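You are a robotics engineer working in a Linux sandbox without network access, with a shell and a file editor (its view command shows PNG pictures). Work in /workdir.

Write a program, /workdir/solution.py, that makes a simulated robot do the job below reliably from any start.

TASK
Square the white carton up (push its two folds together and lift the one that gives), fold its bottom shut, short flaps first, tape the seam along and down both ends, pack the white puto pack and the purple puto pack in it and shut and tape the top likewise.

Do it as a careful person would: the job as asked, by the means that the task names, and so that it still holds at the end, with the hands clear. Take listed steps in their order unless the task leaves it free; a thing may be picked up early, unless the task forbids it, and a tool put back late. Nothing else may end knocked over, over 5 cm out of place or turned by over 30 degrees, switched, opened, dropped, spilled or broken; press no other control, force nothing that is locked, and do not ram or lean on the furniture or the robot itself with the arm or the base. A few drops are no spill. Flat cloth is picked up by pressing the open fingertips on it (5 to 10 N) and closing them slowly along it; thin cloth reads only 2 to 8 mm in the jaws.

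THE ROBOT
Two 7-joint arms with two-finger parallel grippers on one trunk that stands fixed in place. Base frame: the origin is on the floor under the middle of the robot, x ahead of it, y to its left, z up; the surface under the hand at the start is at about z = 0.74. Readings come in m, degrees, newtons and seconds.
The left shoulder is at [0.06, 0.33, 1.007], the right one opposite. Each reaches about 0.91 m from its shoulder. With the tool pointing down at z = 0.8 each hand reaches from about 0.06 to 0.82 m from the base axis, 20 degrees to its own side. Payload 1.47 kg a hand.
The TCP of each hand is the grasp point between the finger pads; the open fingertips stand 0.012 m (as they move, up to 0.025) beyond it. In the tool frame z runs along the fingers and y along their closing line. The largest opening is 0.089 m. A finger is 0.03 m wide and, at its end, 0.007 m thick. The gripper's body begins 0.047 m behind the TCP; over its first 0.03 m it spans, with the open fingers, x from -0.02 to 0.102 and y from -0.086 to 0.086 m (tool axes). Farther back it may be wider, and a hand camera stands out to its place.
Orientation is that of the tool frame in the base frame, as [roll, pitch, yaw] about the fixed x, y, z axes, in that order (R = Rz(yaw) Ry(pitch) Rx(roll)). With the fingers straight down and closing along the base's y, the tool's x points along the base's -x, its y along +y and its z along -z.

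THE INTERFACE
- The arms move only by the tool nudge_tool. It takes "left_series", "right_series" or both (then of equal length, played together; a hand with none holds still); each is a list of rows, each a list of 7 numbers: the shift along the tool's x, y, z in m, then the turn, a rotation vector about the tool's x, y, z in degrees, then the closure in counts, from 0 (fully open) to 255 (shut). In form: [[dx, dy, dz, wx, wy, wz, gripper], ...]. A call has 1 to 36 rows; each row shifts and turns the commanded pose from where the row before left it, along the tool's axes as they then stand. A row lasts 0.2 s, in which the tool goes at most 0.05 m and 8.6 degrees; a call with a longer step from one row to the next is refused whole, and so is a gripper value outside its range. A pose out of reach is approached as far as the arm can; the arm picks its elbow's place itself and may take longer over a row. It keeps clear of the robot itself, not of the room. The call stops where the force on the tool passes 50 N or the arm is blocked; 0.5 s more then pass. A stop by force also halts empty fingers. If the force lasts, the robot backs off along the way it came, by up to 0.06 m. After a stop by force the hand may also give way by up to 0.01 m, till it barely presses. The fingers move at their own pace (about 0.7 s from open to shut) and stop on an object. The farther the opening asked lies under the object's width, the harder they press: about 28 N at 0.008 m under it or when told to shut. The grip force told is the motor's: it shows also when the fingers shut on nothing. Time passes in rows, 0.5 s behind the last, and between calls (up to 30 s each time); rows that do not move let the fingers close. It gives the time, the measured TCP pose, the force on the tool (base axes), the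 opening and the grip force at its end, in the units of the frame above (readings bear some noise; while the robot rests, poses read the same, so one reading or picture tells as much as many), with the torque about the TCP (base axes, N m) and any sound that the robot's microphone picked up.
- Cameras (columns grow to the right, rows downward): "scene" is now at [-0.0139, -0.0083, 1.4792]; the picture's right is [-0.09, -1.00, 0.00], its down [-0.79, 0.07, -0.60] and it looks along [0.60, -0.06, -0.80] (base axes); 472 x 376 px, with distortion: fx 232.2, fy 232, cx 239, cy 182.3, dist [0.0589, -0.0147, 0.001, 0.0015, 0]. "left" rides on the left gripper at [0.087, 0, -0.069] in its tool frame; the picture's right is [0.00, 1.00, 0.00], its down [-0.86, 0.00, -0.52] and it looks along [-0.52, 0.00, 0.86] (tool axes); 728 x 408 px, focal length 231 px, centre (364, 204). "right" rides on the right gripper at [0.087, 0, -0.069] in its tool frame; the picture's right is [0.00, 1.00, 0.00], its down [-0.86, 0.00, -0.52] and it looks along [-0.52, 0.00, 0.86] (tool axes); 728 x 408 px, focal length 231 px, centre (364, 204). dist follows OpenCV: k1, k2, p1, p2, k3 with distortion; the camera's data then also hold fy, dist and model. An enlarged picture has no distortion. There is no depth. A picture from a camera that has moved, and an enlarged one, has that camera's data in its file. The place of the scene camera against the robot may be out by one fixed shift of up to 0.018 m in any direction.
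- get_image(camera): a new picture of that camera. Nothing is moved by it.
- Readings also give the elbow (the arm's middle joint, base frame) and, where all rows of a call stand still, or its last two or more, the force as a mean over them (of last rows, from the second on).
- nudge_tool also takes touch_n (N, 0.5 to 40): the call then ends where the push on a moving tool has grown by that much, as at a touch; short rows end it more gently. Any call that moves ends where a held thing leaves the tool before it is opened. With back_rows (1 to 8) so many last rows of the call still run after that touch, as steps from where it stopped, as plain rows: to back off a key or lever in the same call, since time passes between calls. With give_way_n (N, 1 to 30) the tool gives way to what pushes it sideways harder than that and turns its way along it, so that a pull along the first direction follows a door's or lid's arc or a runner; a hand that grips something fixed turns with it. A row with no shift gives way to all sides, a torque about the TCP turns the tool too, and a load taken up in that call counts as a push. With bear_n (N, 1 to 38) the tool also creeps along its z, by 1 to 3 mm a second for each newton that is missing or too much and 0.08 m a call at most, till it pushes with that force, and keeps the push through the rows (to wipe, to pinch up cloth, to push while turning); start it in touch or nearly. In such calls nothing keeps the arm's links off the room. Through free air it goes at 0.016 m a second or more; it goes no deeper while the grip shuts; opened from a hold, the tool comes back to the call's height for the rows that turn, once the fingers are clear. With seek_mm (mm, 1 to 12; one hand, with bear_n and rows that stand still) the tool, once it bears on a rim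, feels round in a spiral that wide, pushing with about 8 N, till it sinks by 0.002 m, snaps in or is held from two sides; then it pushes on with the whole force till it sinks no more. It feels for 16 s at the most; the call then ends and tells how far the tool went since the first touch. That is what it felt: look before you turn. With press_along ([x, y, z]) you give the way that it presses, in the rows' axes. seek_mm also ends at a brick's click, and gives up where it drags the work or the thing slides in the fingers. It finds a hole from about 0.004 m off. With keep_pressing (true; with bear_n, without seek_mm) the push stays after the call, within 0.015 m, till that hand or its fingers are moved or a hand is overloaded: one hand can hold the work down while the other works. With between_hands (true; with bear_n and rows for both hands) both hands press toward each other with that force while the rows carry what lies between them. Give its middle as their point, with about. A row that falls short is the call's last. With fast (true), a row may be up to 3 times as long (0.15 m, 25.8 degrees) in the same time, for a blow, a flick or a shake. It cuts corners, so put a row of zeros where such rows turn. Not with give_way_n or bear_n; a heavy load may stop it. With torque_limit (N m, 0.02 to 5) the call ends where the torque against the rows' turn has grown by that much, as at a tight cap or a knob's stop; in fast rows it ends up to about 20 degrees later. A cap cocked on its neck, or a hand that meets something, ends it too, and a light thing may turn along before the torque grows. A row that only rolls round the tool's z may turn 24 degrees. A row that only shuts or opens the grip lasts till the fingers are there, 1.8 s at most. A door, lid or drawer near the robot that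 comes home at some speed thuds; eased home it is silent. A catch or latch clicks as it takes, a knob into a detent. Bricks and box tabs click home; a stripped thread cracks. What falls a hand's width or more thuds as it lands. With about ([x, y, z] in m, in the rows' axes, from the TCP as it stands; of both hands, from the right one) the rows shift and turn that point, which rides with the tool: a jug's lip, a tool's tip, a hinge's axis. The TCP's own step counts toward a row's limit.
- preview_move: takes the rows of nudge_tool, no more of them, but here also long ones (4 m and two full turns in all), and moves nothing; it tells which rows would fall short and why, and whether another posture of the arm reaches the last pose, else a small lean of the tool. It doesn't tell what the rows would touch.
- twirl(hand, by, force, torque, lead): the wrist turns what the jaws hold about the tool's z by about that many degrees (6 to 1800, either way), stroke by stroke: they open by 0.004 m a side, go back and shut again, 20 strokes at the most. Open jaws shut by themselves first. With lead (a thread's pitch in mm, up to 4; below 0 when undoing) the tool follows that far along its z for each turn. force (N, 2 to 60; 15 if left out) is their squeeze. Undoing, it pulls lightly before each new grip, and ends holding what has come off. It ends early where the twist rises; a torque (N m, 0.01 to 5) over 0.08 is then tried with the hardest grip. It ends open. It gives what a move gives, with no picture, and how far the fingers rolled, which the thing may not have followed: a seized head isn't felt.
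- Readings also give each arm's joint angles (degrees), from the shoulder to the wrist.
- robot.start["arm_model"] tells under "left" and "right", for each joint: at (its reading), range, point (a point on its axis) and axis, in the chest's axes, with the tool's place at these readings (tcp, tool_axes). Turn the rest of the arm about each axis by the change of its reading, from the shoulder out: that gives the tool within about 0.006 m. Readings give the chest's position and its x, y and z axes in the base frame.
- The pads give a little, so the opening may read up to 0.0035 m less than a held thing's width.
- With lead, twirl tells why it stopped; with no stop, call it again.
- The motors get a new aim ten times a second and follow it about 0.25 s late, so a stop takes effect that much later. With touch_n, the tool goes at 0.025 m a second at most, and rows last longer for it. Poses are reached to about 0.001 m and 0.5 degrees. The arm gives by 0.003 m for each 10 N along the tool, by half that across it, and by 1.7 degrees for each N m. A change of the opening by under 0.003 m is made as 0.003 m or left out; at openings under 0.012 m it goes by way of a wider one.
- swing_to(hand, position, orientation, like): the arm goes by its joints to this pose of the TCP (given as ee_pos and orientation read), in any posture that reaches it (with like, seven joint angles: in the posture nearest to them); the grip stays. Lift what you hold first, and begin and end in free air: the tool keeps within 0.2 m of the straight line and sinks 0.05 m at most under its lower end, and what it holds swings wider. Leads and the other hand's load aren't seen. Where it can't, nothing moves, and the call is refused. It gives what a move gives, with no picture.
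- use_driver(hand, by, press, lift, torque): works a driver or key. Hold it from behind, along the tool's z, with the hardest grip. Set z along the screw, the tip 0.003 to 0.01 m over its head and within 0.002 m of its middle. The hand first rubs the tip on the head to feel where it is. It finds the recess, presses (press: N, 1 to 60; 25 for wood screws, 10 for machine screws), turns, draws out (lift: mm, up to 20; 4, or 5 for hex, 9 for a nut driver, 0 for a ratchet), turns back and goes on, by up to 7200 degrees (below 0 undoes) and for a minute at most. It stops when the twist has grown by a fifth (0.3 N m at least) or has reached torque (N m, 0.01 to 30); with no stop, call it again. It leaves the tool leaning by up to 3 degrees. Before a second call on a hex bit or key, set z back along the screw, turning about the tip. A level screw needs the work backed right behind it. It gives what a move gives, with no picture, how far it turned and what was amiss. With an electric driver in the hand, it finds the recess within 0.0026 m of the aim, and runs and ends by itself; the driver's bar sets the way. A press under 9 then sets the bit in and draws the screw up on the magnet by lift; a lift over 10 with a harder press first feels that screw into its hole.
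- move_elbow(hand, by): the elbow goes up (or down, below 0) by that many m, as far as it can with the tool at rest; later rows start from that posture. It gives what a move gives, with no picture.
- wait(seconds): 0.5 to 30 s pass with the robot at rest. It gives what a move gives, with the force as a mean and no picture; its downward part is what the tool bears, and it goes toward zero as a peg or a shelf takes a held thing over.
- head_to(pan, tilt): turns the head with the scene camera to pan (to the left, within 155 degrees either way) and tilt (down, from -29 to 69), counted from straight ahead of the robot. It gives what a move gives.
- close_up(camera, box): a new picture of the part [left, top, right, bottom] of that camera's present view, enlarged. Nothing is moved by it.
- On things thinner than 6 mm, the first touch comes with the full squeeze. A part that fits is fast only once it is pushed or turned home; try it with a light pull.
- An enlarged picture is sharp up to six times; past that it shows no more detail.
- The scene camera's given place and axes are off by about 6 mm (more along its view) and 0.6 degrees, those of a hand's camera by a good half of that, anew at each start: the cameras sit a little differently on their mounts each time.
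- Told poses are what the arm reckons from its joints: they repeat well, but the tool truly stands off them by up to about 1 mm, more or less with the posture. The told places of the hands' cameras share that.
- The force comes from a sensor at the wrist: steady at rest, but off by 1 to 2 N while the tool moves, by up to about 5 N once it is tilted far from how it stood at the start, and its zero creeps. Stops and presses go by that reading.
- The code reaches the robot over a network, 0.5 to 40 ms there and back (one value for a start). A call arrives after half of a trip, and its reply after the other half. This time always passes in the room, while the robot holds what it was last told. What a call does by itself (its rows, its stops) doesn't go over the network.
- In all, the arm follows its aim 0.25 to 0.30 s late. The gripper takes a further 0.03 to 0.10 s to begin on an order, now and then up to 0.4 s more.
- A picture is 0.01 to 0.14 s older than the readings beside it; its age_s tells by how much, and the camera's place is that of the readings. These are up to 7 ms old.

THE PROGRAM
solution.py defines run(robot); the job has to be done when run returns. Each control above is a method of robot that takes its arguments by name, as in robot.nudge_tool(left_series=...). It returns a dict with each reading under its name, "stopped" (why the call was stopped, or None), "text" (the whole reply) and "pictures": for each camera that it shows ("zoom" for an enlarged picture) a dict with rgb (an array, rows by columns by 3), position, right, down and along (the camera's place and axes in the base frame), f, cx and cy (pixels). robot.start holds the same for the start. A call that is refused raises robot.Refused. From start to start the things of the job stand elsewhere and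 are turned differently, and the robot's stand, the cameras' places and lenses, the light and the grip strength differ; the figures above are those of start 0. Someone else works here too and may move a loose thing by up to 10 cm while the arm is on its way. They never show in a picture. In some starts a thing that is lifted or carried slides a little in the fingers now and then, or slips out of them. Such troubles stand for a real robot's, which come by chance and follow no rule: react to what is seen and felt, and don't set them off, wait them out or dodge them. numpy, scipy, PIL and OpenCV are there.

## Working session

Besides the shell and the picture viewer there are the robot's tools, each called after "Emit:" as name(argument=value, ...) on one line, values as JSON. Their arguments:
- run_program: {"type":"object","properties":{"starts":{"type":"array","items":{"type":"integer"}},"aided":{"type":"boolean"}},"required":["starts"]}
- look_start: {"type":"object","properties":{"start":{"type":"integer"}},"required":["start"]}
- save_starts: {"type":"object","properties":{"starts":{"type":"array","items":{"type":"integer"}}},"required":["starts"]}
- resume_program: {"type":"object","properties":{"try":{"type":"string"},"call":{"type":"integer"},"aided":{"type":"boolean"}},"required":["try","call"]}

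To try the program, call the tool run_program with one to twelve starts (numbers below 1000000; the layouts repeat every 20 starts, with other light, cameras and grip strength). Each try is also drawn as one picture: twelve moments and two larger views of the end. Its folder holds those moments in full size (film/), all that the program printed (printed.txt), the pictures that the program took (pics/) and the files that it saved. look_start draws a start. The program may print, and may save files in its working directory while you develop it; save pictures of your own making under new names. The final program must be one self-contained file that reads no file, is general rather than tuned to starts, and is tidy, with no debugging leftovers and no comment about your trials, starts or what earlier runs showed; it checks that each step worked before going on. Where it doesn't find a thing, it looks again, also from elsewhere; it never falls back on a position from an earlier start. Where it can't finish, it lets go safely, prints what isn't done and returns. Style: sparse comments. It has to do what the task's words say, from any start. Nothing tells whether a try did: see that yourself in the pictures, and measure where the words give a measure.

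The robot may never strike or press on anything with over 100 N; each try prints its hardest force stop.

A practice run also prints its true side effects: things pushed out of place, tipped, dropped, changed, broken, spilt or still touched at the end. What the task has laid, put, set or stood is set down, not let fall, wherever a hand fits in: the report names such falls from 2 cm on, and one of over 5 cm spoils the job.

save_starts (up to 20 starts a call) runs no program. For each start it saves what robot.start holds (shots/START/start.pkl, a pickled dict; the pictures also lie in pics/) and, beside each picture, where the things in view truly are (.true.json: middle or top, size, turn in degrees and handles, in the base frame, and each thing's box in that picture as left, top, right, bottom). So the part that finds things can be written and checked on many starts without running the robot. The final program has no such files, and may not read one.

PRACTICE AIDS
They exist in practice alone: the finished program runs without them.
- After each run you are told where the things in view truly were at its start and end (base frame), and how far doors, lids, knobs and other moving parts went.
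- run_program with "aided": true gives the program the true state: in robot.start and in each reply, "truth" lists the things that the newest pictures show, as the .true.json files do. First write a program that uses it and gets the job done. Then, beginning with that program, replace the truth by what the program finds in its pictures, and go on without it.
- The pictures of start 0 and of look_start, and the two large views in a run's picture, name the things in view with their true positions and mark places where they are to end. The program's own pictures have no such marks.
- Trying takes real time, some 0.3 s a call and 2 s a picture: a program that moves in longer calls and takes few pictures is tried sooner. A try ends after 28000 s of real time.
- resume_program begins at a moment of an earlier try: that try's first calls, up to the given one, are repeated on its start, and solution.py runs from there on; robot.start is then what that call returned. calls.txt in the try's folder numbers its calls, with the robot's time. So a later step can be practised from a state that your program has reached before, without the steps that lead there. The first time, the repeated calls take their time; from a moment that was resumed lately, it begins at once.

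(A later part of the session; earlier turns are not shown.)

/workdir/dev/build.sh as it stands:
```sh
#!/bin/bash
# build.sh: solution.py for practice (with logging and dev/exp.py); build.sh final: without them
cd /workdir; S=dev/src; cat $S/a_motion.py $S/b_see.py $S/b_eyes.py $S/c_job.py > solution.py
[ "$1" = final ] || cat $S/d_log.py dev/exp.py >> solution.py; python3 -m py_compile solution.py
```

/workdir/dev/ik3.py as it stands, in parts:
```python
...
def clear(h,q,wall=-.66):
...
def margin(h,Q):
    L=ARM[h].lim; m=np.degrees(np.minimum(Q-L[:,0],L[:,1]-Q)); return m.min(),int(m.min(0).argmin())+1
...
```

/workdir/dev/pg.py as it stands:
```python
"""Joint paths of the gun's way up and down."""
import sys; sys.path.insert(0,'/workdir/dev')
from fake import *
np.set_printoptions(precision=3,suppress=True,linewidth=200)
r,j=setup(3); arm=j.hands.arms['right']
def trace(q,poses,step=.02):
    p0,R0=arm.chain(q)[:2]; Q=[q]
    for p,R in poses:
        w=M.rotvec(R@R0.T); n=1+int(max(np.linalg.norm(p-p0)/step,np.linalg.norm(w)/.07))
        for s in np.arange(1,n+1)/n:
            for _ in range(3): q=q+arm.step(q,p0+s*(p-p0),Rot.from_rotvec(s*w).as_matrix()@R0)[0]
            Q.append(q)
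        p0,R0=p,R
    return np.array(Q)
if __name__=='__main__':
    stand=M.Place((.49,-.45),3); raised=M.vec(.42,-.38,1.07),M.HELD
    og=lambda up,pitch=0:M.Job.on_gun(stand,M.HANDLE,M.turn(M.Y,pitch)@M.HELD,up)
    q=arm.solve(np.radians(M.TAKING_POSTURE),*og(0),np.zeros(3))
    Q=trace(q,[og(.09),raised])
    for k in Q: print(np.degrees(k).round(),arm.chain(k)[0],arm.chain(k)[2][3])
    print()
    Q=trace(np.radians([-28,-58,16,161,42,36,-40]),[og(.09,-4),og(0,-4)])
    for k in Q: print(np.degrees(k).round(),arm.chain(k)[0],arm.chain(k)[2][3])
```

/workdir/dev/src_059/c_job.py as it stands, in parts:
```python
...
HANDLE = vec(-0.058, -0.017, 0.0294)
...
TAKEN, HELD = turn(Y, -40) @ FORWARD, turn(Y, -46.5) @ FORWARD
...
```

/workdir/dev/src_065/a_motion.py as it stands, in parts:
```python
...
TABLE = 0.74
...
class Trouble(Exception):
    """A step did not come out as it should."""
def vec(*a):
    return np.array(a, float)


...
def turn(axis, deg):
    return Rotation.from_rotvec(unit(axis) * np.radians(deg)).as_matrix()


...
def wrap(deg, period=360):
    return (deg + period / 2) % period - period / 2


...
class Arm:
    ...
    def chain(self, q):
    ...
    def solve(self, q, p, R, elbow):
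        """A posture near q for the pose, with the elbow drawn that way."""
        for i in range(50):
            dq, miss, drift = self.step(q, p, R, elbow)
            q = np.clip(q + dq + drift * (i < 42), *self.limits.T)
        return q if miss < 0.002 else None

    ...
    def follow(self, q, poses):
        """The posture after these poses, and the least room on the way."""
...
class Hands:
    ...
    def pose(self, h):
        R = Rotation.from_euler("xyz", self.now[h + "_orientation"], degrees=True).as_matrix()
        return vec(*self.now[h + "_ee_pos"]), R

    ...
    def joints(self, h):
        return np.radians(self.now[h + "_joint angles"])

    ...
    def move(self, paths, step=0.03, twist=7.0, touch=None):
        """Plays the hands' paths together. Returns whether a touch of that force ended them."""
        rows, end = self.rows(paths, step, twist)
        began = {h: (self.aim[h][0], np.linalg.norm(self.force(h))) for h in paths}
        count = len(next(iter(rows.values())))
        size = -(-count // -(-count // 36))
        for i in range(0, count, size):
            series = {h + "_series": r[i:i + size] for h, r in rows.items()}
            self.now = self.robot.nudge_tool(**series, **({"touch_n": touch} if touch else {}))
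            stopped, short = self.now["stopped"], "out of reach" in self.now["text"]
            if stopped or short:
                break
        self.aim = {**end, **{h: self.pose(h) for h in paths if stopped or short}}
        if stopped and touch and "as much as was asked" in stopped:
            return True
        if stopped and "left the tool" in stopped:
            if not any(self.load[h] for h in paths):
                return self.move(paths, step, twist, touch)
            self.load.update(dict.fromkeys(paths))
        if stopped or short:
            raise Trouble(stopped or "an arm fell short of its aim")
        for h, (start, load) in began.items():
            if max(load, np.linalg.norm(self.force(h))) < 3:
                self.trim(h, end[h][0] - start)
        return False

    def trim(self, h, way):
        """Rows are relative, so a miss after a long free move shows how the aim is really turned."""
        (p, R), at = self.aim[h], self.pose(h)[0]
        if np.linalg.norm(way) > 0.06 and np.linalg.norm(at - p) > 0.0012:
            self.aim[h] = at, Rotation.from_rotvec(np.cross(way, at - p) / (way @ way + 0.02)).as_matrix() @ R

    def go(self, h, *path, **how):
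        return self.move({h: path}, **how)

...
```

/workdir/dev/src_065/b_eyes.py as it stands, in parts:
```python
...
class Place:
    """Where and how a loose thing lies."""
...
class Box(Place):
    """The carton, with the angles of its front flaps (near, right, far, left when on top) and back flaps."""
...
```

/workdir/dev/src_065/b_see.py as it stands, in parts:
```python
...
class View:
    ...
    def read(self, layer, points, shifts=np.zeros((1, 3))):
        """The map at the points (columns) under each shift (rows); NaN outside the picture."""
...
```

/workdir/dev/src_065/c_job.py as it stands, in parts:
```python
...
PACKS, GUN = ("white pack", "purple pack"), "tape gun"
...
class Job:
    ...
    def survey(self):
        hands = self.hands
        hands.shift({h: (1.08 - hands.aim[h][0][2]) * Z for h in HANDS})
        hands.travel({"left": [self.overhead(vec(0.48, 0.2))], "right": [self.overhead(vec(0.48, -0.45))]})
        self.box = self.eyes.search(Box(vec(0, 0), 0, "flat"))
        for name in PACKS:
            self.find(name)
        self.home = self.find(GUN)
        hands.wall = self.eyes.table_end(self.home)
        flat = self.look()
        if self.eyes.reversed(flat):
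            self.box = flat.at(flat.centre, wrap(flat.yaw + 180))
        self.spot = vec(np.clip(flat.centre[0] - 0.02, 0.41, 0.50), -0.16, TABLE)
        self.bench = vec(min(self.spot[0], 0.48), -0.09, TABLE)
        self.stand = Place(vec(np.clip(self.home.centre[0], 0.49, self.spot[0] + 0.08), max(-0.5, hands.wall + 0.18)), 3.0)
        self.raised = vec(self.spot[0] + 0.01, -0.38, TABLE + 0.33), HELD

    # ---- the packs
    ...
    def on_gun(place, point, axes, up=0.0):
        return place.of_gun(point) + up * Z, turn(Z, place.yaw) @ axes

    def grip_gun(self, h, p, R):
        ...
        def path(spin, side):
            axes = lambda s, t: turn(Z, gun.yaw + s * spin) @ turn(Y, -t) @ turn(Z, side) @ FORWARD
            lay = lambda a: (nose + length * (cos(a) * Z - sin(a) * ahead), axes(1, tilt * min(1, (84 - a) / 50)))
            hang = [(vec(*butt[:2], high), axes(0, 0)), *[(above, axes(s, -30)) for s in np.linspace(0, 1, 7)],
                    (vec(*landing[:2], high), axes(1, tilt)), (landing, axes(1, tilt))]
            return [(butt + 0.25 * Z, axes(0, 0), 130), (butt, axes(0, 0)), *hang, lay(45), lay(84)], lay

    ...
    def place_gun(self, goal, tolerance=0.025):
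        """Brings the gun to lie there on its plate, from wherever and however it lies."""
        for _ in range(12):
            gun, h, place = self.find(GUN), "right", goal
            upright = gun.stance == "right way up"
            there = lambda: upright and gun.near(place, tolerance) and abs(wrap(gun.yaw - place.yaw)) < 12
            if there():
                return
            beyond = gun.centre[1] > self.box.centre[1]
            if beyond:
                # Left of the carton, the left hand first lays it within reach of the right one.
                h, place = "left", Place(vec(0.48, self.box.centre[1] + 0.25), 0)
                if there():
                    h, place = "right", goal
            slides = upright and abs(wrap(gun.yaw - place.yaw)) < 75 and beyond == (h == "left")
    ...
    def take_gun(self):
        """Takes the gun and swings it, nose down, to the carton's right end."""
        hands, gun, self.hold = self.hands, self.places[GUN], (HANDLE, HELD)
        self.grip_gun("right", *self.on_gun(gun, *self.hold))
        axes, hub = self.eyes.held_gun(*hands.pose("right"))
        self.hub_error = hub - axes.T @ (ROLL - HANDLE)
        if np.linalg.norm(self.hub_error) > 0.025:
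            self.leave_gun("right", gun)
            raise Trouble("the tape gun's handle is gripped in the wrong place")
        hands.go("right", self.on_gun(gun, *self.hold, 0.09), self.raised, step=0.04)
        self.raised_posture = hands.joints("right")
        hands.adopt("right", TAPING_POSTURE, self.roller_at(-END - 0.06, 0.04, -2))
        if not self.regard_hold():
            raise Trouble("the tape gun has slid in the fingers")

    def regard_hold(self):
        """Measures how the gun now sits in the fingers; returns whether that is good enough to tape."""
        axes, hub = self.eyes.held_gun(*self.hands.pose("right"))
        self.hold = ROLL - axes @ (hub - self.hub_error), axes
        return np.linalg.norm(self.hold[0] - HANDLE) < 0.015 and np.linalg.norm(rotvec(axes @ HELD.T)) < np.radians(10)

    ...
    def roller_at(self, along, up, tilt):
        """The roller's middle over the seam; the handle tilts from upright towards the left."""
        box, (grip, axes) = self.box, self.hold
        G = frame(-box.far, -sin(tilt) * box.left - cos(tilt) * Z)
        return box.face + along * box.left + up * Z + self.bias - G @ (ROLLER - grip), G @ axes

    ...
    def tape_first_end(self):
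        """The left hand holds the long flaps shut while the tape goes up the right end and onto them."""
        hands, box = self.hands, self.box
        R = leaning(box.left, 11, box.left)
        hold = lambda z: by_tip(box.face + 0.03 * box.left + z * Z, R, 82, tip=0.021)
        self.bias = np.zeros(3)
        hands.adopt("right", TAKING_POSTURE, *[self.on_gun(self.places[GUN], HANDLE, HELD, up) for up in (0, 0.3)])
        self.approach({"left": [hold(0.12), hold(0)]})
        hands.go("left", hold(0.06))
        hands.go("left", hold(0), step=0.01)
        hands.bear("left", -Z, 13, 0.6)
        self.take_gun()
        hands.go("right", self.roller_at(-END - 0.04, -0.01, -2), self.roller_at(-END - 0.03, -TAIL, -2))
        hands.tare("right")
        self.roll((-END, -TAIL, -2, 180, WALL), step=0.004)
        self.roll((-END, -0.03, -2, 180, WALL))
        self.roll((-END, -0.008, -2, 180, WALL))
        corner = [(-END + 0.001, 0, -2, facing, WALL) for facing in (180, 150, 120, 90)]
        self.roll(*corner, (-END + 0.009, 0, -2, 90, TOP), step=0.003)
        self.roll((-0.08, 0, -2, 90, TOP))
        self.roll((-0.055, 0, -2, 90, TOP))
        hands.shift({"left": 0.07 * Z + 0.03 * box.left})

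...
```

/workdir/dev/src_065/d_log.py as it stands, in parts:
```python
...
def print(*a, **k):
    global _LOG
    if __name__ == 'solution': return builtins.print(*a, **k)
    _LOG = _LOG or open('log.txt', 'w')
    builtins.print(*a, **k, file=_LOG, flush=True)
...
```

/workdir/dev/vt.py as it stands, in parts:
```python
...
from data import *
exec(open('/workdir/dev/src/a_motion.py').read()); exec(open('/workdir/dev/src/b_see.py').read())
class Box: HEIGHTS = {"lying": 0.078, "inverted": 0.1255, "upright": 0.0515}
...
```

```bash
cd /workdir && cat > dev/pg2.py <<'EOF'
import sys; sys.path.insert(0,'/workdir/dev')
from pg import *
import itertools
def ev(spotx,sy,sx,J1,rx,ry,rz,top=.0515+.05,verbose=False):
    j.box=M.Box(M.vec(spotx,-.16),0,'upright' if top<.15 else 'inverted'); j.hold=(M.HANDLE,M.HELD); j.bias=np.zeros(3)
    stand=M.Place((sx,sy),3); raised=M.vec(rx,ry,rz),M.HELD
    og=lambda up,pitch=0:M.Job.on_gun(stand,M.HANDLE,M.turn(M.Y,pitch)@M.HELD,up)
    T=list(M.TAKING_POSTURE); T[0]=J1
    q=arm.solve(np.radians(T),*og(0),np.zeros(3))
    U=trace(q,[og(.09),raised]); qr=U[-1]
    qt=arm.solve(np.radians(M.TAPING_POSTURE),*j.roller_at(-M.END-.06,.04,-2),np.zeros(3))
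    zs=np.array([arm.chain(k)[1][:,2] for k in np.linspace(qr,qt,15)]); P=np.array([arm.chain(k)[0] for k in np.linspace(qr,qt,15)])
    tilt=np.degrees(np.arccos(np.clip(-zs[:,2],-1,1))); dev=max(tilt.max()-max(tilt[0],tilt[-1]),min(tilt[0],tilt[-1])-tilt.min())
    zdev=np.degrees(np.arccos(np.clip(zs@zs[0],-1,1))).max()
    sink=min(P[0,2],P[-1,2])-P[:,2].min()
    D=[trace(qr,[og(.09,p),og(0,p)]) for p in (-23,-10,0,10)]
    j6=[np.degrees(Q[:,5]).min() for Q in [U]+D]
    ey=min(arm.chain(k)[2][3,1] for Q in [U]+D for k in Q[::2]); mast=min(np.hypot(arm.chain(k)[2][3,0]+.08,arm.chain(k)[2][3,1]) for Q in [U]+D for k in Q[::2])
    lim=min(ik3.margin('right',Q)[0] for Q in [U]+D)
    return f"q0 {np.degrees(q).round()} qr {np.degrees(qr).round()} J6 {np.round(j6)} ey {ey:.2f} mast {mast:.2f} lim {lim:.0f} zdev {zdev:.0f} sink {sink:.3f} ymin {P[:,1].min():.2f}"
if __name__=='__main__':
  for spotx,sy,sx in ((.41,-.45,.49),(.5,-.5,.58),(.5,-.45,.49)):
    print('--',spotx,sy,sx)
    for J1 in (-30,-50):
        for dx in (.01,.06,.11):
            for ry in (-.38,-.43):
                print(J1,dx,ry,ev(spotx,sy,sx,J1,spotx+dx,ry,1.07))
EOF
python3 dev/pg2.py
```

```text
-- 0.41 -0.45 0.49
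-30 0.01 -0.38 q0 [ -29.    7.    2.  154.  136.   31. -162.] qr [-34. -60.  20. 160.  49.  39. -44.] J6 [13.  7.  9. 11. 12.] ey -0.40 mast 0.19 lim -2 zdev 5 sink 0.000 ymin -0.38
-30 0.01 -0.43 q0 [ -29.    7.    2.  154.  136.   31. -162.] qr [-37. -53.  14. 158.  48.  39. -54.] J6 [16. 12. 13. 13. 12.] ey -0.40 mast 0.20 lim -1 zdev 6 sink 0.000 ymin -0.43
-30 0.06 -0.38 q0 [ -29.    7.    2.  154.  136.   31. -162.] qr [-33. -46.  23. 154.  50.  30. -45.] J6 [12.  7.  8. 10. 12.] ey -0.40 mast 0.22 lim -2 zdev 4 sink 0.000 ymin -0.38
-30 0.06 -0.43 q0 [ -29.    7.    2.  154.  136.   31. -162.] qr [-35. -41.  17. 152.  50.  31. -53.] J6 [15. 11. 12. 13. 12.] ey -0.41 mast 0.23 lim -2 zdev 5 sink 0.000 ymin -0.43
-30 0.11 -0.38 q0 [ -29.    7.    2.  154.  136.   31. -162.] qr [-33. -33.  26. 146.  49.  23. -44.] J6 [11.  5.  7.  9. 12.] ey -0.41 mast 0.25 lim -3 zdev 3 sink 0.000 ymin -0.38
-30 0.11 -0.43 q0 [ -29.    7.    2.  154.  136.   31. -162.] qr [-34. -30.  19. 144.  50.  25. -52.] J6 [13. 10. 12. 12. 12.] ey -0.40 mast 0.27 lim -2 zdev 4 sink 0.000 ymin -0.43
-50 0.01 -0.38 q0 [ -39.    7.   12.  154.  136.   30. -164.] qr [-38. -61.  22. 160.  53.  42. -47.] J6 [18. 15. 16. 16. 14.] ey -0.41 mast 0.18 lim -4 zdev 5 sink 0.000 ymin -0.38
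-50 0.01 -0.43 q0 [ -39.    7.   12.  154.  136.   30. -164.] qr [-42. -54.  17. 157.  52.  42. -56.] J6 [20. 19. 19. 18. 14.] ey -0.42 mast 0.18 lim -4 zdev 6 sink 0.000 ymin -0.43
-50 0.06 -0.38 q0 [ -39.    7.   12.  154.  136.   30. -164.] qr [-38. -47.  27. 153.  55.  33. -48.] J6 [17. 13. 14. 15. 14.] ey -0.41 mast 0.20 lim -5 zdev 4 sink 0.000 ymin -0.38
-50 0.06 -0.43 q0 [ -39.    7.   12.  154.  136.   30. -164.] qr [-41. -42.  21. 151.  55.  34. -56.] J6 [19. 18. 18. 17. 14.] ey -0.42 mast 0.21 lim -4 zdev 5 sink 0.000 ymin -0.43
-50 0.11 -0.38 q0 [ -39.    7.   12.  154.  136.   30. -164.] qr [-39. -35.  31. 146.  54.  26. -47.] J6 [15. 10. 12. 14. 14.] ey -0.43 mast 0.23 lim -5 zdev 3 sink 0.000 ymin -0.38
-50 0.11 -0.43 q0 [ -39.    7.   12.  154.  136.   30. -164.] qr [-41. -31.  25. 144.  55.  28. -55.] J6 [17. 15. 16. 16. 14.] ey -0.41 mast 0.25 lim -4 zdev 4 sink 0.000 ymin -0.43
-- 0.5 -0.5 0.58
-30 0.01 -0.38 q0 [ -29.   20.    3.  134.  128.   26. -153.] qr [-35. -36.  27. 148.  51.  25. -45.] J6 [13.  8. 10. 12. 12.] ey -0.43 mast 0.24 lim 5 zdev 3 sink 0.000 ymin -0.38
-30 0.01 -0.43 q0 [ -29.   20.    3.  134.  128.   26. -153.] qr [-36. -32.  20. 146.  51.  27. -53.] J6 [15. 13. 14. 14. 12.] ey -0.42 mast 0.26 lim 5 zdev 3 sink 0.000 ymin -0.43
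-30 0.06 -0.38 q0 [ -29.   20.    3.  134.  128.   26. -153.] qr [-35. -24.  29. 140.  46.  19. -41.] J6 [11.  6.  8. 10. 12.] ey -0.42 mast 0.28 lim 5 zdev 3 sink 0.000 ymin -0.38
-30 0.06 -0.43 q0 [ -29.   20.    3.  134.  128.   26. -153.] qr [-35. -21.  22. 138.  47.  21. -49.] J6 [13. 11. 12. 13. 12.] ey -0.42 mast 0.30 lim 5 zdev 3 sink 0.000 ymin -0.43
-30 0.11 -0.38 q0 [ -29.   20.    3.  134.  128.   26. -153.] qr [-35. -13.  30. 132.  35.  15. -33.] J6 [ 9.  5.  6.  8. 11.] ey -0.42 mast 0.32 lim 5 zdev 3 sink 0.000 ymin -0.38
-30 0.11 -0.43 q0 [ -29.   20.    3.  134.  128.   26. -153.] qr [-32. -11.  22. 130.  39.  17. -42.] J6 [12.  9. 10. 11. 12.] ey -0.43 mast 0.34 lim 4 zdev 3 sink 0.000 ymin -0.43
-50 0.01 -0.38 q0 [ -39.   21.   12.  134.  129.   23. -156.] qr [-41. -38.  32. 147.  57.  29. -49.] J6 [15. 13. 14. 15.  9.] ey -0.45 mast 0.22 lim 1 zdev 3 sink 0.000 ymin -0.38
-50 0.01 -0.43 q0 [ -39.   21.   12.  134.  129.   23. -156.] qr [-43. -34.  27. 145.  57.  30. -57.] J6 [17. 17. 17. 17.  9.] ey -0.44 mast 0.24 lim 1 zdev 3 sink 0.000 ymin -0.43
-50 0.06 -0.38 q0 [ -39.   21.   12.  134.  129.   23. -156.] qr [-43. -26.  36. 139.  52.  22. -46.] J6 [13. 10. 11. 12.  9.] ey -0.45 mast 0.26 lim 1 zdev 3 sink 0.000 ymin -0.38
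-50 0.06 -0.43 q0 [ -39.   21.   12.  134.  129.   23. -156.] qr [-43. -23.  30. 137.  53.  24. -53.] J6 [15. 14. 15. 15.  9.] ey -0.44 mast 0.28 lim 1 zdev 3 sink 0.000 ymin -0.43
-50 0.11 -0.38 q0 [ -39.   21.   12.  134.  129.   23. -156.] qr [-44. -15.  39. 132.  41.  16. -37.] J6 [10.  6.  8. 10.  9.] ey -0.43 mast 0.31 lim 2 zdev 4 sink 0.000 ymin -0.38
-50 0.11 -0.43 q0 [ -39.   21.   12.  134.  129.   23. -156.] qr [-43. -12.  32. 130.  43.  18. -45.] J6 [13. 11. 12. 13.  9.] ey -0.45 mast 0.33 lim 1 zdev 4 sink 0.000 ymin -0.43
-- 0.5 -0.45 0.49
-30 0.01 -0.38 q0 [ -29.    7.    2.  154.  136.   31. -162.] qr [-33. -36.  26. 148.  50.  25. -44.] J6 [11.  6.  7.  9. 12.] ey -0.41 mast 0.24 lim -3 zdev 3 sink 0.000 ymin -0.38
-30 0.01 -0.43 q0 [ -29.    7.    2.  154.  136.   31. -162.] qr [-34. -32.  19. 146.  50.  26. -52.] J6 [14. 11. 12. 13. 12.] ey -0.40 mast 0.26 lim -2 zdev 3 sink 0.000 ymin -0.43
-30 0.06 -0.38 q0 [ -29.    7.    2.  154.  136.   31. -162.] qr [-34. -24.  29. 140.  45.  19. -41.] J6 [ 9.  4.  6.  8. 12.] ey -0.40 mast 0.28 lim -3 zdev 3 sink 0.000 ymin -0.38
-30 0.06 -0.43 q0 [ -29.    7.    2.  154.  136.   31. -162.] qr [-34. -21.  21. 138.  47.  21. -49.] J6 [12. 10. 11. 12. 12.] ey -0.41 mast 0.30 lim -2 zdev 3 sink 0.000 ymin -0.43
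-30 0.11 -0.38 q0 [ -29.    7.    2.  154.  136.   31. -162.] qr [-36. -13.  31. 132.  36.  15. -33.] J6 [ 8.  3.  5.  7. 11.] ey -0.41 mast 0.32 lim -3 zdev 3 sink 0.000 ymin -0.38
-30 0.11 -0.43 q0 [ -29.    7.    2.  154.  136.   31. -162.] qr [-33. -11.  22. 130.  39.  17. -42.] J6 [11.  9.  9. 11. 12.] ey -0.40 mast 0.33 lim -3 zdev 3 sink 0.000 ymin -0.43
-50 0.01 -0.38 q0 [ -39.    7.   12.  154.  136.   30. -164.] qr [-39. -37.  30. 147.  55.  27. -48.] J6 [15. 11. 12. 14. 14.] ey -0.43 mast 0.23 lim -5 zdev 3 sink 0.000 ymin -0.38
-50 0.01 -0.43 q0 [ -39.    7.   12.  154.  136.   30. -164.] qr [-41. -33.  24. 145.  55.  29. -55.] J6 [18. 16. 17. 17. 14.] ey -0.41 mast 0.24 lim -4 zdev 3 sink 0.000 ymin -0.43
-50 0.06 -0.38 q0 [ -39.    7.   12.  154.  136.   30. -164.] qr [-41. -26.  34. 140.  51.  21. -45.] J6 [13.  8. 10. 12. 14.] ey -0.41 mast 0.27 lim -5 zdev 3 sink 0.000 ymin -0.38
-50 0.06 -0.43 q0 [ -39.    7.   12.  154.  136.   30. -164.] qr [-41. -22.  28. 138.  52.  23. -52.] J6 [16. 13. 14. 15. 14.] ey -0.43 mast 0.29 lim -5 zdev 3 sink 0.000 ymin -0.43
-50 0.11 -0.38 q0 [ -39.    7.   12.  154.  136.   30. -164.] qr [-44. -15.  39. 132.  41.  16. -37.] J6 [11.  6.  8. 10. 13.] ey -0.43 mast 0.31 lim -5 zdev 4 sink 0.000 ymin -0.38
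-50 0.11 -0.43 q0 [ -39.    7.   12.  154.  136.   30. -164.] qr [-42. -12.  31. 130.  43.  18. -45.] J6 [13. 11. 12. 13. 14.] ey -0.41 mast 0.32 lim -5 zdev 4 sink 0.000 ymin -0.43
```

```bash
cd /workdir && cat > dev/pg3.py <<'EOF'
import sys; sys.path.insert(0,'/workdir/dev')
from pg import *
def ev(spotx,sy,sx,J1,vyaw,yaw,lo=.1,hi=.26,dy=0.):
    stand=M.Place((sx,sy),3); gun=M.Place((sx,sy-dy),yaw); raised=M.vec(spotx+.01,-.38,1.07),M.HELD
    og=lambda pl,up,pitch=0:M.Job.on_gun(pl,M.HANDLE,M.turn(M.Y,pitch)@M.HELD,up)
    via=[og(M.Place((sx,sy),vyaw),u) for u in (lo,hi)]
    T=list(M.TAKING_POSTURE); T[0]=J1
    q=arm.solve(np.radians(T),*og(gun,0),np.zeros(3))
    A=trace(q,[og(gun,.3)])
    U=trace(q,[og(gun,.04),*via,raised]); qr=U[-1]
    D=[trace(qr,[*via[::-1],og(stand,.05,p),og(stand,0,p)]) for p in (-23,0,10)]
    j6=[np.degrees(Q[:,5]).min() for Q in [A,U]+D]
    cl=min(ik3.clear('right',k,sy-.18) for Q in [A,U]+D for k in Q[::2])
    lim=[ik3.margin('right',Q)[0] for Q in [A,U]+D]
    return f"q0 {np.degrees(q).round()} qr {np.degrees(qr).round()} J6 {np.round(j6)} cl {cl[0]:.3f} {cl[1]} lim {np.round(lim)}"
if __name__=='__main__':
  for spotx,sy,sx in ((.41,-.45,.49),(.5,-.5,.58)):
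    print('--',spotx,sy,sx)
    for J1 in (-30,-50):
        for vyaw in (3,12):
            for yaw in (-9,3,15):
                print(J1,vyaw,yaw,ev(spotx,sy,sx,J1,vyaw,yaw))
EOF
python3 dev/pg3.py
```

```text
-- 0.41 -0.45 0.49
-30 3 -9 q0 [ -24.    6.    3.  156.  161.   28. -172.] qr [-32. -59.  19. 160.  47.  39. -43.] J6 [-43.  15.  13.  13.  13.] cl 0.047 fore-table lim [ 3.  3. -0. 14. 19.]
-30 3 3 q0 [ -29.    7.    2.  154.  136.   31. -162.] qr [-35. -60.  21. 160.  50.  40. -45.] J6 [18. 18. 16. 16. 13.] cl 0.047 fore-table lim [13. 13. -2. 13. 19.]
-30 3 15 q0 [ -34.   10.    2.  151.  114.   35. -155.] qr [-37. -60.  22. 160.  52.  41. -47.] J6 [32. 19. 18. 18. 13.] cl 0.048 fore-table lim [20. 20. -3. 13. 19.]
-30 12 -9 q0 [ -24.    6.    3.  156.  161.   28. -172.] qr [-35. -60.  21. 160.  50.  40. -46.] J6 [-43.  20.  26.  24.  13.] cl 0.047 fore-table lim [ 3.  3. -1. 14. 21.]
-30 12 3 q0 [ -29.    7.    2.  154.  136.   31. -162.] qr [-38. -61.  23. 160.  53.  43. -48.] J6 [18. 26. 28. 25. 13.] cl 0.047 fore-table lim [13. 13. -2. 13. 21.]
-30 12 15 q0 [ -34.   10.    2.  151.  114.   35. -155.] qr [-40. -61.  24. 159.  55.  44. -49.] J6 [32. 29. 29. 25. 14.] cl 0.048 fore-table lim [20. 20. -3. 13. 22.]
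-50 3 -9 q0 [ -35.    6.   13.  155.  161.   28. -174.] qr [-37. -60.  22. 160.  52.  41. -47.] J6 [-47.  19.  18.  18.  13.] cl 0.048 fore-table lim [ 1.  1. -3. 13. 20.]
-50 3 3 q0 [ -39.    7.   12.  154.  136.   30. -164.] qr [-40. -61.  24. 159.  55.  44. -49.] J6 [22. 22. 20. 20. 14.] cl 0.048 wr-table lim [11. 11. -4. 12. 20.]
-50 3 15 q0 [ -44.   10.   11.  151.  114.   34. -156.] qr [-41. -62.  25. 159.  56.  45. -49.] J6 [33. 23. 21. 21. 14.] cl 0.048 wr-table lim [19. 19. -5. 11. 20.]
-50 12 -9 q0 [ -35.    6.   13.  155.  161.   28. -174.] qr [-41. -62.  24. 159.  55.  44. -49.] J6 [-47.  20.  29.  25.  14.] cl 0.048 fore-table lim [ 1.  1. -3. 12. 22.]
-50 12 3 q0 [ -39.    7.   12.  154.  136.   30. -164.] qr [-44. -63.  26. 159.  58.  47. -51.] J6 [22. 26. 30. 25. 14.] cl 0.039 el-mast lim [11. 11. -5. 12. 22.]
-50 12 15 q0 [ -44.   10.   11.  151.  114.   34. -156.] qr [-45. -63.  27. 159.  59.  48. -52.] J6 [33. 31. 31. 25. 14.] cl 0.033 el-mast lim [19. 19. -5. 11. 22.]
-- 0.5 -0.5 0.58
-30 3 -9 q0 [ -24.   19.    2.  135.  154.   22. -165.] qr [-37. -37.  28. 148.  53.  26. -46.] J6 [ 5. 16. 19. 19. 12.] cl 0.065 wr-table lim [10. 10.  3. 21. 33.]
-30 3 3 q0 [ -29.   20.    3.  134.  128.   26. -153.] qr [-35. -36.  27. 148.  51.  25. -45.] J6 [19. 19. 19. 19. 13.] cl 0.065 wr-table lim [22. 22.  4. 22. 33.]
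-30 3 15 q0 [ -34.   22.    3.  132.  106.   32. -145.] qr [-34. -36.  27. 148.  51.  25. -45.] J6 [31. 19. 19. 19. 13.] cl 0.054 hand-wall lim [30. 30.  4. 22. 33.]
-30 12 -9 q0 [ -24.   19.    2.  135.  154.   22. -165.] qr [-38. -37.  29. 147.  54.  27. -47.] J6 [ 5. 16. 27. 22. 12.] cl 0.048 wr-table lim [10. 10.  3. 21. 34.]
-30 12 3 q0 [ -29.   20.    3.  134.  128.   26. -153.] qr [-36. -36.  28. 148.  52.  26. -46.] J6 [19. 23. 26. 22. 13.] cl 0.048 wr-table lim [22. 22.  3. 22. 33.]
-30 12 15 q0 [ -34.   22.    3.  132.  106.   32. -145.] qr [-35. -36.  27. 148.  52.  26. -45.] J6 [31. 26. 26. 22. 13.] cl 0.048 wr-table lim [30. 30.  4. 22. 33.]
-50 3 -9 q0 [ -33.   19.   10.  135.  156.   21. -170.] qr [-45. -39.  35. 147.  60.  31. -51.] J6 [ 6. 14. 19. 19.  9.] cl 0.065 wr-table lim [ 5.  5. -1. 17. 34.]
-50 3 3 q0 [ -39.   21.   12.  134.  129.   23. -156.] qr [-42. -38.  33. 147.  58.  29. -49.] J6 [19. 19. 19. 19. 10.] cl 0.065 wr-table lim [19. 19.  1. 19. 34.]
-50 3 15 q0 [ -42.   23.   12.  131.  105.   29. -146.] qr [-41. -38.  32. 147.  57.  29. -49.] J6 [29. 19. 19. 19. 11.] cl 0.054 hand-wall lim [29. 29.  1. 19. 34.]
-50 12 -9 q0 [ -33.   19.   10.  135.  156.   21. -170.] qr [-46. -40.  36. 146.  61.  32. -52.] J6 [ 6. 15. 27. 19.  9.] cl 0.048 wr-table lim [ 5.  5. -1. 17. 35.]
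-50 12 3 q0 [ -39.   21.   12.  134.  129.   23. -156.] qr [-43. -39.  34. 147.  59.  30. -50.] J6 [19. 21. 27. 20. 10.] cl 0.048 wr-table lim [19. 19.  0. 19. 34.]
-50 12 15 q0 [ -42.   23.   12.  131.  105.   29. -146.] qr [-42. -38.  32. 147.  57.  29. -49.] J6 [29. 27. 27. 21. 11.] cl 0.048 wr-table lim [29. 29.  1. 19. 34.]
```

```bash
cd /workdir && python3 - <<'EOF'
import re
p='dev/src/c_job.py'; s=open(p).read()
s=s.replace("""max(-0.5, hands.wall + 0.18)), 3.0)
        self.raised = vec(self.spot[0] + 0.01, -0.38, TABLE + 0.33), HELD
""","""max(-0.5, hands.wall + 0.18)), 6.0)
        # The gun rises turned a little to the left, which keeps the wrist from straightening out.
        self.ascent = [self.on_gun(Place(self.stand.centre, 12.0), HANDLE, HELD, up) for up in (0.1, 0.3)]
        self.raised = vec(self.spot[0] + 0.01, -0.38, TABLE + 0.33), HELD
""")
s=s.replace("abs(wrap(gun.yaw - place.yaw)) < 12\n","abs(wrap(gun.yaw - place.yaw)) < 8\n")
s=s.replace("""        self.grip_gun("right", *self.on_gun(gun, *self.hold))
""","""        hands.go("right", (*self.ascent[0], 130))
        self.grip_gun("right", *self.on_gun(gun, *self.hold))
""")
s=s.replace("""self.on_gun(gun, *self.hold, 0.09), self.raised, step=0.04)""","""self.on_gun(gun, *self.hold, 0.04), *self.ascent, self.raised, step=0.04)""")
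s=s.replace("""        self.regard_hold()
        hands.go("right", *[self.on_gun(self.stand, *self.hold, up) for up in (0.09, 0.02)], step=0.04)
""","""        self.regard_hold()
        descent = [pose for pose in self.ascent[::-1] if pose[0][2] < hands.aim["right"][0][2] + 0.05]
        hands.go("right", *descent, *[self.on_gun(self.stand, *self.hold, up) for up in (0.07, 0.02)], step=0.04)
""")
s=s.replace("""*[self.on_gun(self.places[GUN], HANDLE, HELD, up) for up in (0, 0.3)])""","""*[self.on_gun(self.places[GUN], HANDLE, HELD, up) for up in (0, 0.05)], *self.ascent)""")
open(p,'w').write(s)
p='dev/src/a_motion.py'; s=open(p).read()
s=s.replace("""        rows, end = self.rows(paths, step, twist)
        began =""","""        if "right" in paths:
            self.mind_wall(paths["right"])
        rows, end = self.rows(paths, step, twist)
        began =""")
s=s.replace("""    def trim(self, h, way):""","""    def mind_wall(self, path):
        arm, q = self.arms["right"], self.joints("right")
        before, after = (arm.chain(posture)[2][3, 1] for posture in (q, arm.follow(q, path)[0]))
        if after < min(self.wall + 0.07, before - 0.01):
            raise Trouble("the right elbow would meet the wall")

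    def trim(self, h, way):""")
open(p,'w').write(s)
EOF
grep -n "self.wall = " dev/src/a_motion.py; grep -n "self.wall" dev/src/a_motion.py; dev/build.sh && time python3 dev/fake.py 0 1 2 3 4 5 6 7 8 9 10 11 12 13 14 15 16 17 18 19
```

```text
141:        self.wall = -0.6
141:        self.wall = -0.6
213:        if after < min(self.wall + 0.07, before - 0.01):
243:        lack = self.wall + 0.03 - arm.sweep(self.joints(h), q)
0 668s 24 swings  []
1 662s 24 swings  []
2 666s 23 swings  []
3 671s 27 swings  []
4 656s 23 swings  []
5 670s 25 swings  []
6 653s 23 swings  []
7 654s 22 swings  []
8 657s 23 swings  []
9 661s 23 swings  []
10 651s 22 swings  []
11 667s 25 swings  []
12 664s 24 swings  []
13 658s 23 swings  []
14 675s 25 swings  []
15 661s 23 swings  []
16 652s 22 swings  []
17 662s 23 swings  []
18 662s 24 swings  []
19 656s 23 swings  []
real	4m23.142s
user	7m24.924s
sys	0m4.233s
```

```bash
cd /workdir && sed -i 's/if after < min(self.wall + 0.07, before - 0.01):/if after < min(self.wall + 0.07, ELBOW_BOUND, before - 0.01):/' dev/src/a_motion.py && dev/build.sh
```

```text
(no output)
```

Emit:
run_program(starts=[63,45,47,49,51,52,53,54,55,56,57,58])

```text
start 63: the program ran to its end; ended at 980 s after 545 calls; force stops 0; side effects: none; picture: runs/066_start63/film.png
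truly, at the start (base frame, m): white carton middle [0.366, -0.015, 0.741], turned -90.0 degrees; white puto pack middle [0.424, 0.156, 0.762], turned 0.0 degrees; white carton inside top [0.321, -0.015, 0.818], turned -90.0 degrees; purple puto pack middle [0.381, 0.318, 0.762], turned 57.0 degrees; white carton front top flap middle [0.454, -0.015, 0.741], turned to 0.0 degrees (shut 90.0, open 0.0); white carton back top flap middle [0.454, -0.165, 0.75], turned to 0.0 degrees (shut 90.0, open 0.0); white carton left top flap middle [0.451, 0.02, 0.748], turned to 0.0 degrees (shut 90.0, open 0.0); white carton back wall middle [0.366, -0.165, 0.75], turned to 178.0 degrees (shut 90.0, open 0.0); white carton left wall middle [0.366, 0.02, 0.748], turned to 2.0 degrees (shut 90.0, open 0.0); white carton front bottom flap middle [0.278, -0.015, 0.741], turned to 0.0 degrees (shut 90.0, open 0.0); white carton left bottom flap middle [0.281, 0.02, 0.748], turned to 0.0 degrees (shut 90.0, open 0.0); carton leaflet middle [0.735, -0.09, 0.873], turned -90.0 degrees; white carton back bottom flap middle [0.278, -0.165, 0.75], turned to 0.0 degrees (shut 90.0, open 0.0); steamer cloth middle [0.722, 0.415, 0.767], its own corners [[0.644, 0.468, 0.743], [0.611, 0.364, 0.742], [0.756, 0.344, 0.74], [0.75, 0.553, 0.787]], 25% lying open; red tape gun middle [0.39, -0.416, 0.769], turned 10.0 degrees
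truly, at the end (base frame, m): white carton middle [0.489, -0.159, 0.791], turned -90.0 degrees; white carton right top flap middle [0.412, -0.233, 0.838], turned to 89.9 degrees (shut 90.0, open 0.0); red tape gun middle [0.39, -0.416, 0.769], turned 9.0 degrees; white carton left top flap middle [0.412, -0.086, 0.838], turned to 89.9 degrees (shut 90.0, open 0.0); white carton right wall middle [0.412, -0.271, 0.791], turned to 89.9 degrees (shut 90.0, open 0.0); white carton left wall middle [0.412, -0.048, 0.791], turned to 89.9 degrees (shut 90.0, open 0.0); white carton back top flap middle [0.374, -0.159, 0.841], turned to 90.1 degrees (shut 90.0, open 0.0); white carton front top flap middle [0.451, -0.159, 0.841], turned to 90.2 degrees (shut 90.0, open 0.0); white carton back wall middle [0.335, -0.159, 0.791], turned to 90.1 degrees (shut 90.0, open 0.0)
truly, parts that move: white carton front top flap turns from 90 (shut) to 0 (open) degrees: 0 at the start, -1.8 to 90.3 on the way, 90.2 at the end; white carton back top flap turns from 90 (shut) to 0 (open) degrees: 0 at the start, -3.1 to 90.3 on the way, 90.1 at the end; white carton left top flap turns from 90 (shut) to 0 (open) degrees: 0 at the start, 0 to 114.2 on the way, 89.9 at the end; white carton back wall turns from 90 (shut) to 0 (open) degrees: 178 at the start, 45.1 to 178 on the way, 90.1 at the end; white carton left wall turns from 90 (shut) to 0 (open) degrees: 2 at the start, 2 to 134.9 on the way, 89.9 at the end; white carton front bottom flap turns from 90 (shut) to 0 (open) degrees: 0 at the start, 0 to 90.3 on the way, 90 at the end; white carton left bottom flap turns from 90 (shut) to 0 (open) degrees: 0 at the start, 0 to 112.5 on the way, 89.7 at the end; white carton back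 bottom flap turns from 90 (shut) to 0 (open) degrees: 0 at the start, 0 to 90.3 on the way, 90 at the end

start 45: the program ran to its end; ended at 843 s after 484 calls; force stops 0; side effects: none; picture: runs/066_start45/film.png
truly, at the start (base frame, m): white carton middle [0.361, -0.173, 0.741], turned -100.0 degrees; white puto pack middle [0.523, 0.027, 0.762], turned -173.0 degrees; white carton inside top [0.317, -0.165, 0.818], turned -100.0 degrees; purple puto pack middle [0.358, 0.167, 0.762], turned -153.0 degrees; white carton back wall middle [0.336, -0.32, 0.75], turned to 178.0 degrees (shut 90.0, open 0.0); white carton back top flap middle [0.423, -0.335, 0.75], turned to 0.0 degrees (shut 90.0, open 0.0); white carton front top flap middle [0.448, -0.188, 0.741], turned to 0.0 degrees (shut 90.0, open 0.0); white carton left wall middle [0.367, -0.138, 0.748], turned to 2.0 degrees (shut 90.0, open 0.0); white carton left top flap middle [0.451, -0.153, 0.748], turned to 0.0 degrees (shut 90.0, open 0.0); white carton back bottom flap middle [0.249, -0.306, 0.75], turned to 0.0 degrees (shut 90.0, open 0.0); white carton front bottom flap middle [0.275, -0.158, 0.741], turned to 0.0 degrees (shut 90.0, open 0.0); white carton left bottom flap middle [0.284, -0.124, 0.748], turned to 0.0 degrees (shut 90.0, open 0.0); steamer cloth middle [0.772, 0.265, 0.767], its own corners [[0.694, 0.318, 0.743], [0.661, 0.214, 0.742], [0.806, 0.194, 0.74], [0.8, 0.403, 0.787]], 25% lying open; carton leaflet middle [0.747, -0.157, 0.873], turned -89.0 degrees
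truly, at the end (base frame, m): white carton middle [0.488, -0.159, 0.791], turned -90.0 degrees; red tape gun middle [0.472, -0.605, 0.769], turned 22.0 degrees; white carton left top flap middle [0.411, -0.086, 0.838], turned to 89.9 degrees (shut 90.0, open 0.0); white carton left wall middle [0.411, -0.048, 0.791], turned to 89.9 degrees (shut 90.0, open 0.0); white carton back top flap middle [0.373, -0.16, 0.841], turned to 90.1 degrees (shut 90.0, open 0.0); white carton front top flap middle [0.45, -0.159, 0.841], turned to 90.3 degrees (shut 90.0, open 0.0); white carton back wall middle [0.335, -0.16, 0.791], turned to 90.1 degrees (shut 90.0, open 0.0); white carton right top flap middle [0.412, -0.233, 0.838], turned to 89.9 degrees (shut 90.0, open 0.0); white carton right wall middle [0.412, -0.271, 0.791], turned to 89.9 degrees (shut 90.0, open 0.0)
truly, parts that move: white carton back wall turns from 90 (shut) to 0 (open) degrees: 178 at the start, 45 to 178 on the way, 90.1 at the end; white carton back top flap turns from 90 (shut) to 0 (open) degrees: 0 at the start, -3.6 to 90.3 on the way, 90.1 at the end; white carton front top flap turns from 90 (shut) to 0 (open) degrees: 0 at the start, -1.5 to 90.3 on the way, 90.3 at the end; white carton left wall turns from 90 (shut) to 0 (open) degrees: 2 at the start, 2 to 135 on the way, 89.9 at the end; white carton left top flap turns from 90 (shut) to 0 (open) degrees: 0 at the start, 0 to 115.1 on the way, 89.9 at the end; white carton back bottom flap turns from 90 (shut) to 0 (open) degrees: 0 at the start, 0 to 90.3 on the way, 90 at the end; white carton front bottom flap turns from 90 (shut) to 0 (open) degrees: 0 at the start, 0 to 90.3 on the way, 90 at the end; white carton left bottom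 flap turns from 90 (shut) to 0 (open) degrees: 0 at the start, 0 to 124 on the way, 89.7 at the end

start 47: the program ran to its end; ended at 832 s after 482 calls; force stops 0; side effects: none; picture: runs/066_start47/film.png
truly, at the start (base frame, m): white carton middle [0.537, -0.046, 0.741], turned -103.0 degrees; white puto pack middle [0.481, 0.16, 0.762], turned 176.0 degrees; white carton inside top [0.494, -0.035, 0.818], turned -103.0 degrees; purple puto pack middle [0.483, 0.319, 0.762], turned -67.0 degrees; white carton back bottom flap middle [0.417, -0.171, 0.75], turned to 0.0 degrees (shut 90.0, open 0.0); white carton back wall middle [0.503, -0.192, 0.75], turned to 178.0 degrees (shut 90.0, open 0.0); white carton front bottom flap middle [0.452, -0.025, 0.741], turned to 0.0 degrees (shut 90.0, open 0.0); white carton left bottom flap middle [0.463, 0.008, 0.748], turned to 0.0 degrees (shut 90.0, open 0.0); white carton left wall middle [0.545, -0.012, 0.748], turned to 2.0 degrees (shut 90.0, open 0.0); white carton back top flap middle [0.588, -0.212, 0.75], turned to 0.0 degrees (shut 90.0, open 0.0); white carton front top flap middle [0.623, -0.066, 0.741], turned to 0.0 degrees (shut 90.0, open 0.0); white carton left top flap middle [0.627, -0.031, 0.748], turned to 0.0 degrees (shut 90.0, open 0.0); red tape gun middle [0.578, -0.458, 0.769], turned 16.0 degrees; carton leaflet middle [0.835, 0.035, 0.873], turned -92.0 degrees
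truly, at the end (base frame, m): white carton middle [0.579, -0.161, 0.791], turned -90.0 degrees; red tape gun middle [0.579, -0.46, 0.769], turned 15.0 degrees; white carton left top flap middle [0.502, -0.087, 0.838], turned to 90.0 degrees (shut 90.0, open 0.0); white carton right top flap middle [0.502, -0.234, 0.838], turned to 90.0 degrees (shut 90.0, open 0.0); white carton left wall middle [0.502, -0.049, 0.791], turned to 89.9 degrees (shut 90.0, open 0.0); white carton right wall middle [0.502, -0.272, 0.791], turned to 90.0 degrees (shut 90.0, open 0.0); white carton back top flap middle [0.464, -0.161, 0.841], turned to 90.1 degrees (shut 90.0, open 0.0); white carton front top flap middle [0.541, -0.161, 0.841], turned to 90.3 degrees (shut 90.0, open 0.0); white carton back wall middle [0.426, -0.161, 0.791], turned to 90.0 degrees (shut 90.0, open 0.0); carton leaflet middle [0.835, 0.035, 0.873], turned -92.0 degrees
truly, parts that move: white carton back bottom flap turns from 90 (shut) to 0 (open) degrees: 0 at the start, -1.4 to 90.3 on the way, 90 at the end; white carton back wall turns from 90 (shut) to 0 (open) degrees: 178 at the start, 45.1 to 178 on the way, 90 at the end; white carton front bottom flap turns from 90 (shut) to 0 (open) degrees: 0 at the start, -1.4 to 90.3 on the way, 90 at the end; white carton left bottom flap turns from 90 (shut) to 0 (open) degrees: 0 at the start, 0 to 113.2 on the way, 89.7 at the end; white carton left wall turns from 90 (shut) to 0 (open) degrees: 2 at the start, 2 to 134.9 on the way, 89.9 at the end; white carton back top flap turns from 90 (shut) to 0 (open) degrees: 0 at the start, -3.2 to 90.3 on the way, 90.1 at the end; white carton front top flap turns from 90 (shut) to 0 (open) degrees: 0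 at the start, -1.5 to 90.3 on the way, 90.3 at the end; white carton left top flap turns from 90 (shut) to 0 (open) degrees: 0 at the start, 0 to 113 on the way, 90 at the end

start 49: the program ran to its end; ended at 841 s after 480 calls; force stops 0; side effects: none; picture: runs/066_start49/film.png
truly, at the start (base frame, m): white carton middle [0.582, -0.168, 0.741], turned -84.0 degrees; white puto pack middle [0.572, 0.013, 0.762], turned -11.0 degrees; white carton inside top [0.537, -0.173, 0.818], turned -84.0 degrees; purple puto pack middle [0.514, 0.165, 0.762], turned 20.0 degrees; white carton back bottom flap middle [0.511, -0.327, 0.75], turned to 0.0 degrees (shut 90.0, open 0.0); white carton front bottom flap middle [0.494, -0.178, 0.741], turned to 0.0 degrees (shut 90.0, open 0.0); white carton left bottom flap middle [0.494, -0.143, 0.748], turned to 0.0 degrees (shut 90.0, open 0.0); white carton back wall middle [0.598, -0.317, 0.75], turned to 178.0 degrees (shut 90.0, open 0.0); white carton left wall middle [0.578, -0.133, 0.748], turned to 2.0 degrees (shut 90.0, open 0.0); white carton back top flap middle [0.686, -0.307, 0.75], turned to 0.0 degrees (shut 90.0, open 0.0); white carton front top flap middle [0.669, -0.159, 0.741], turned to 0.0 degrees (shut 90.0, open 0.0); white carton left top flap middle [0.662, -0.124, 0.748], turned to 0.0 degrees (shut 90.0, open 0.0)
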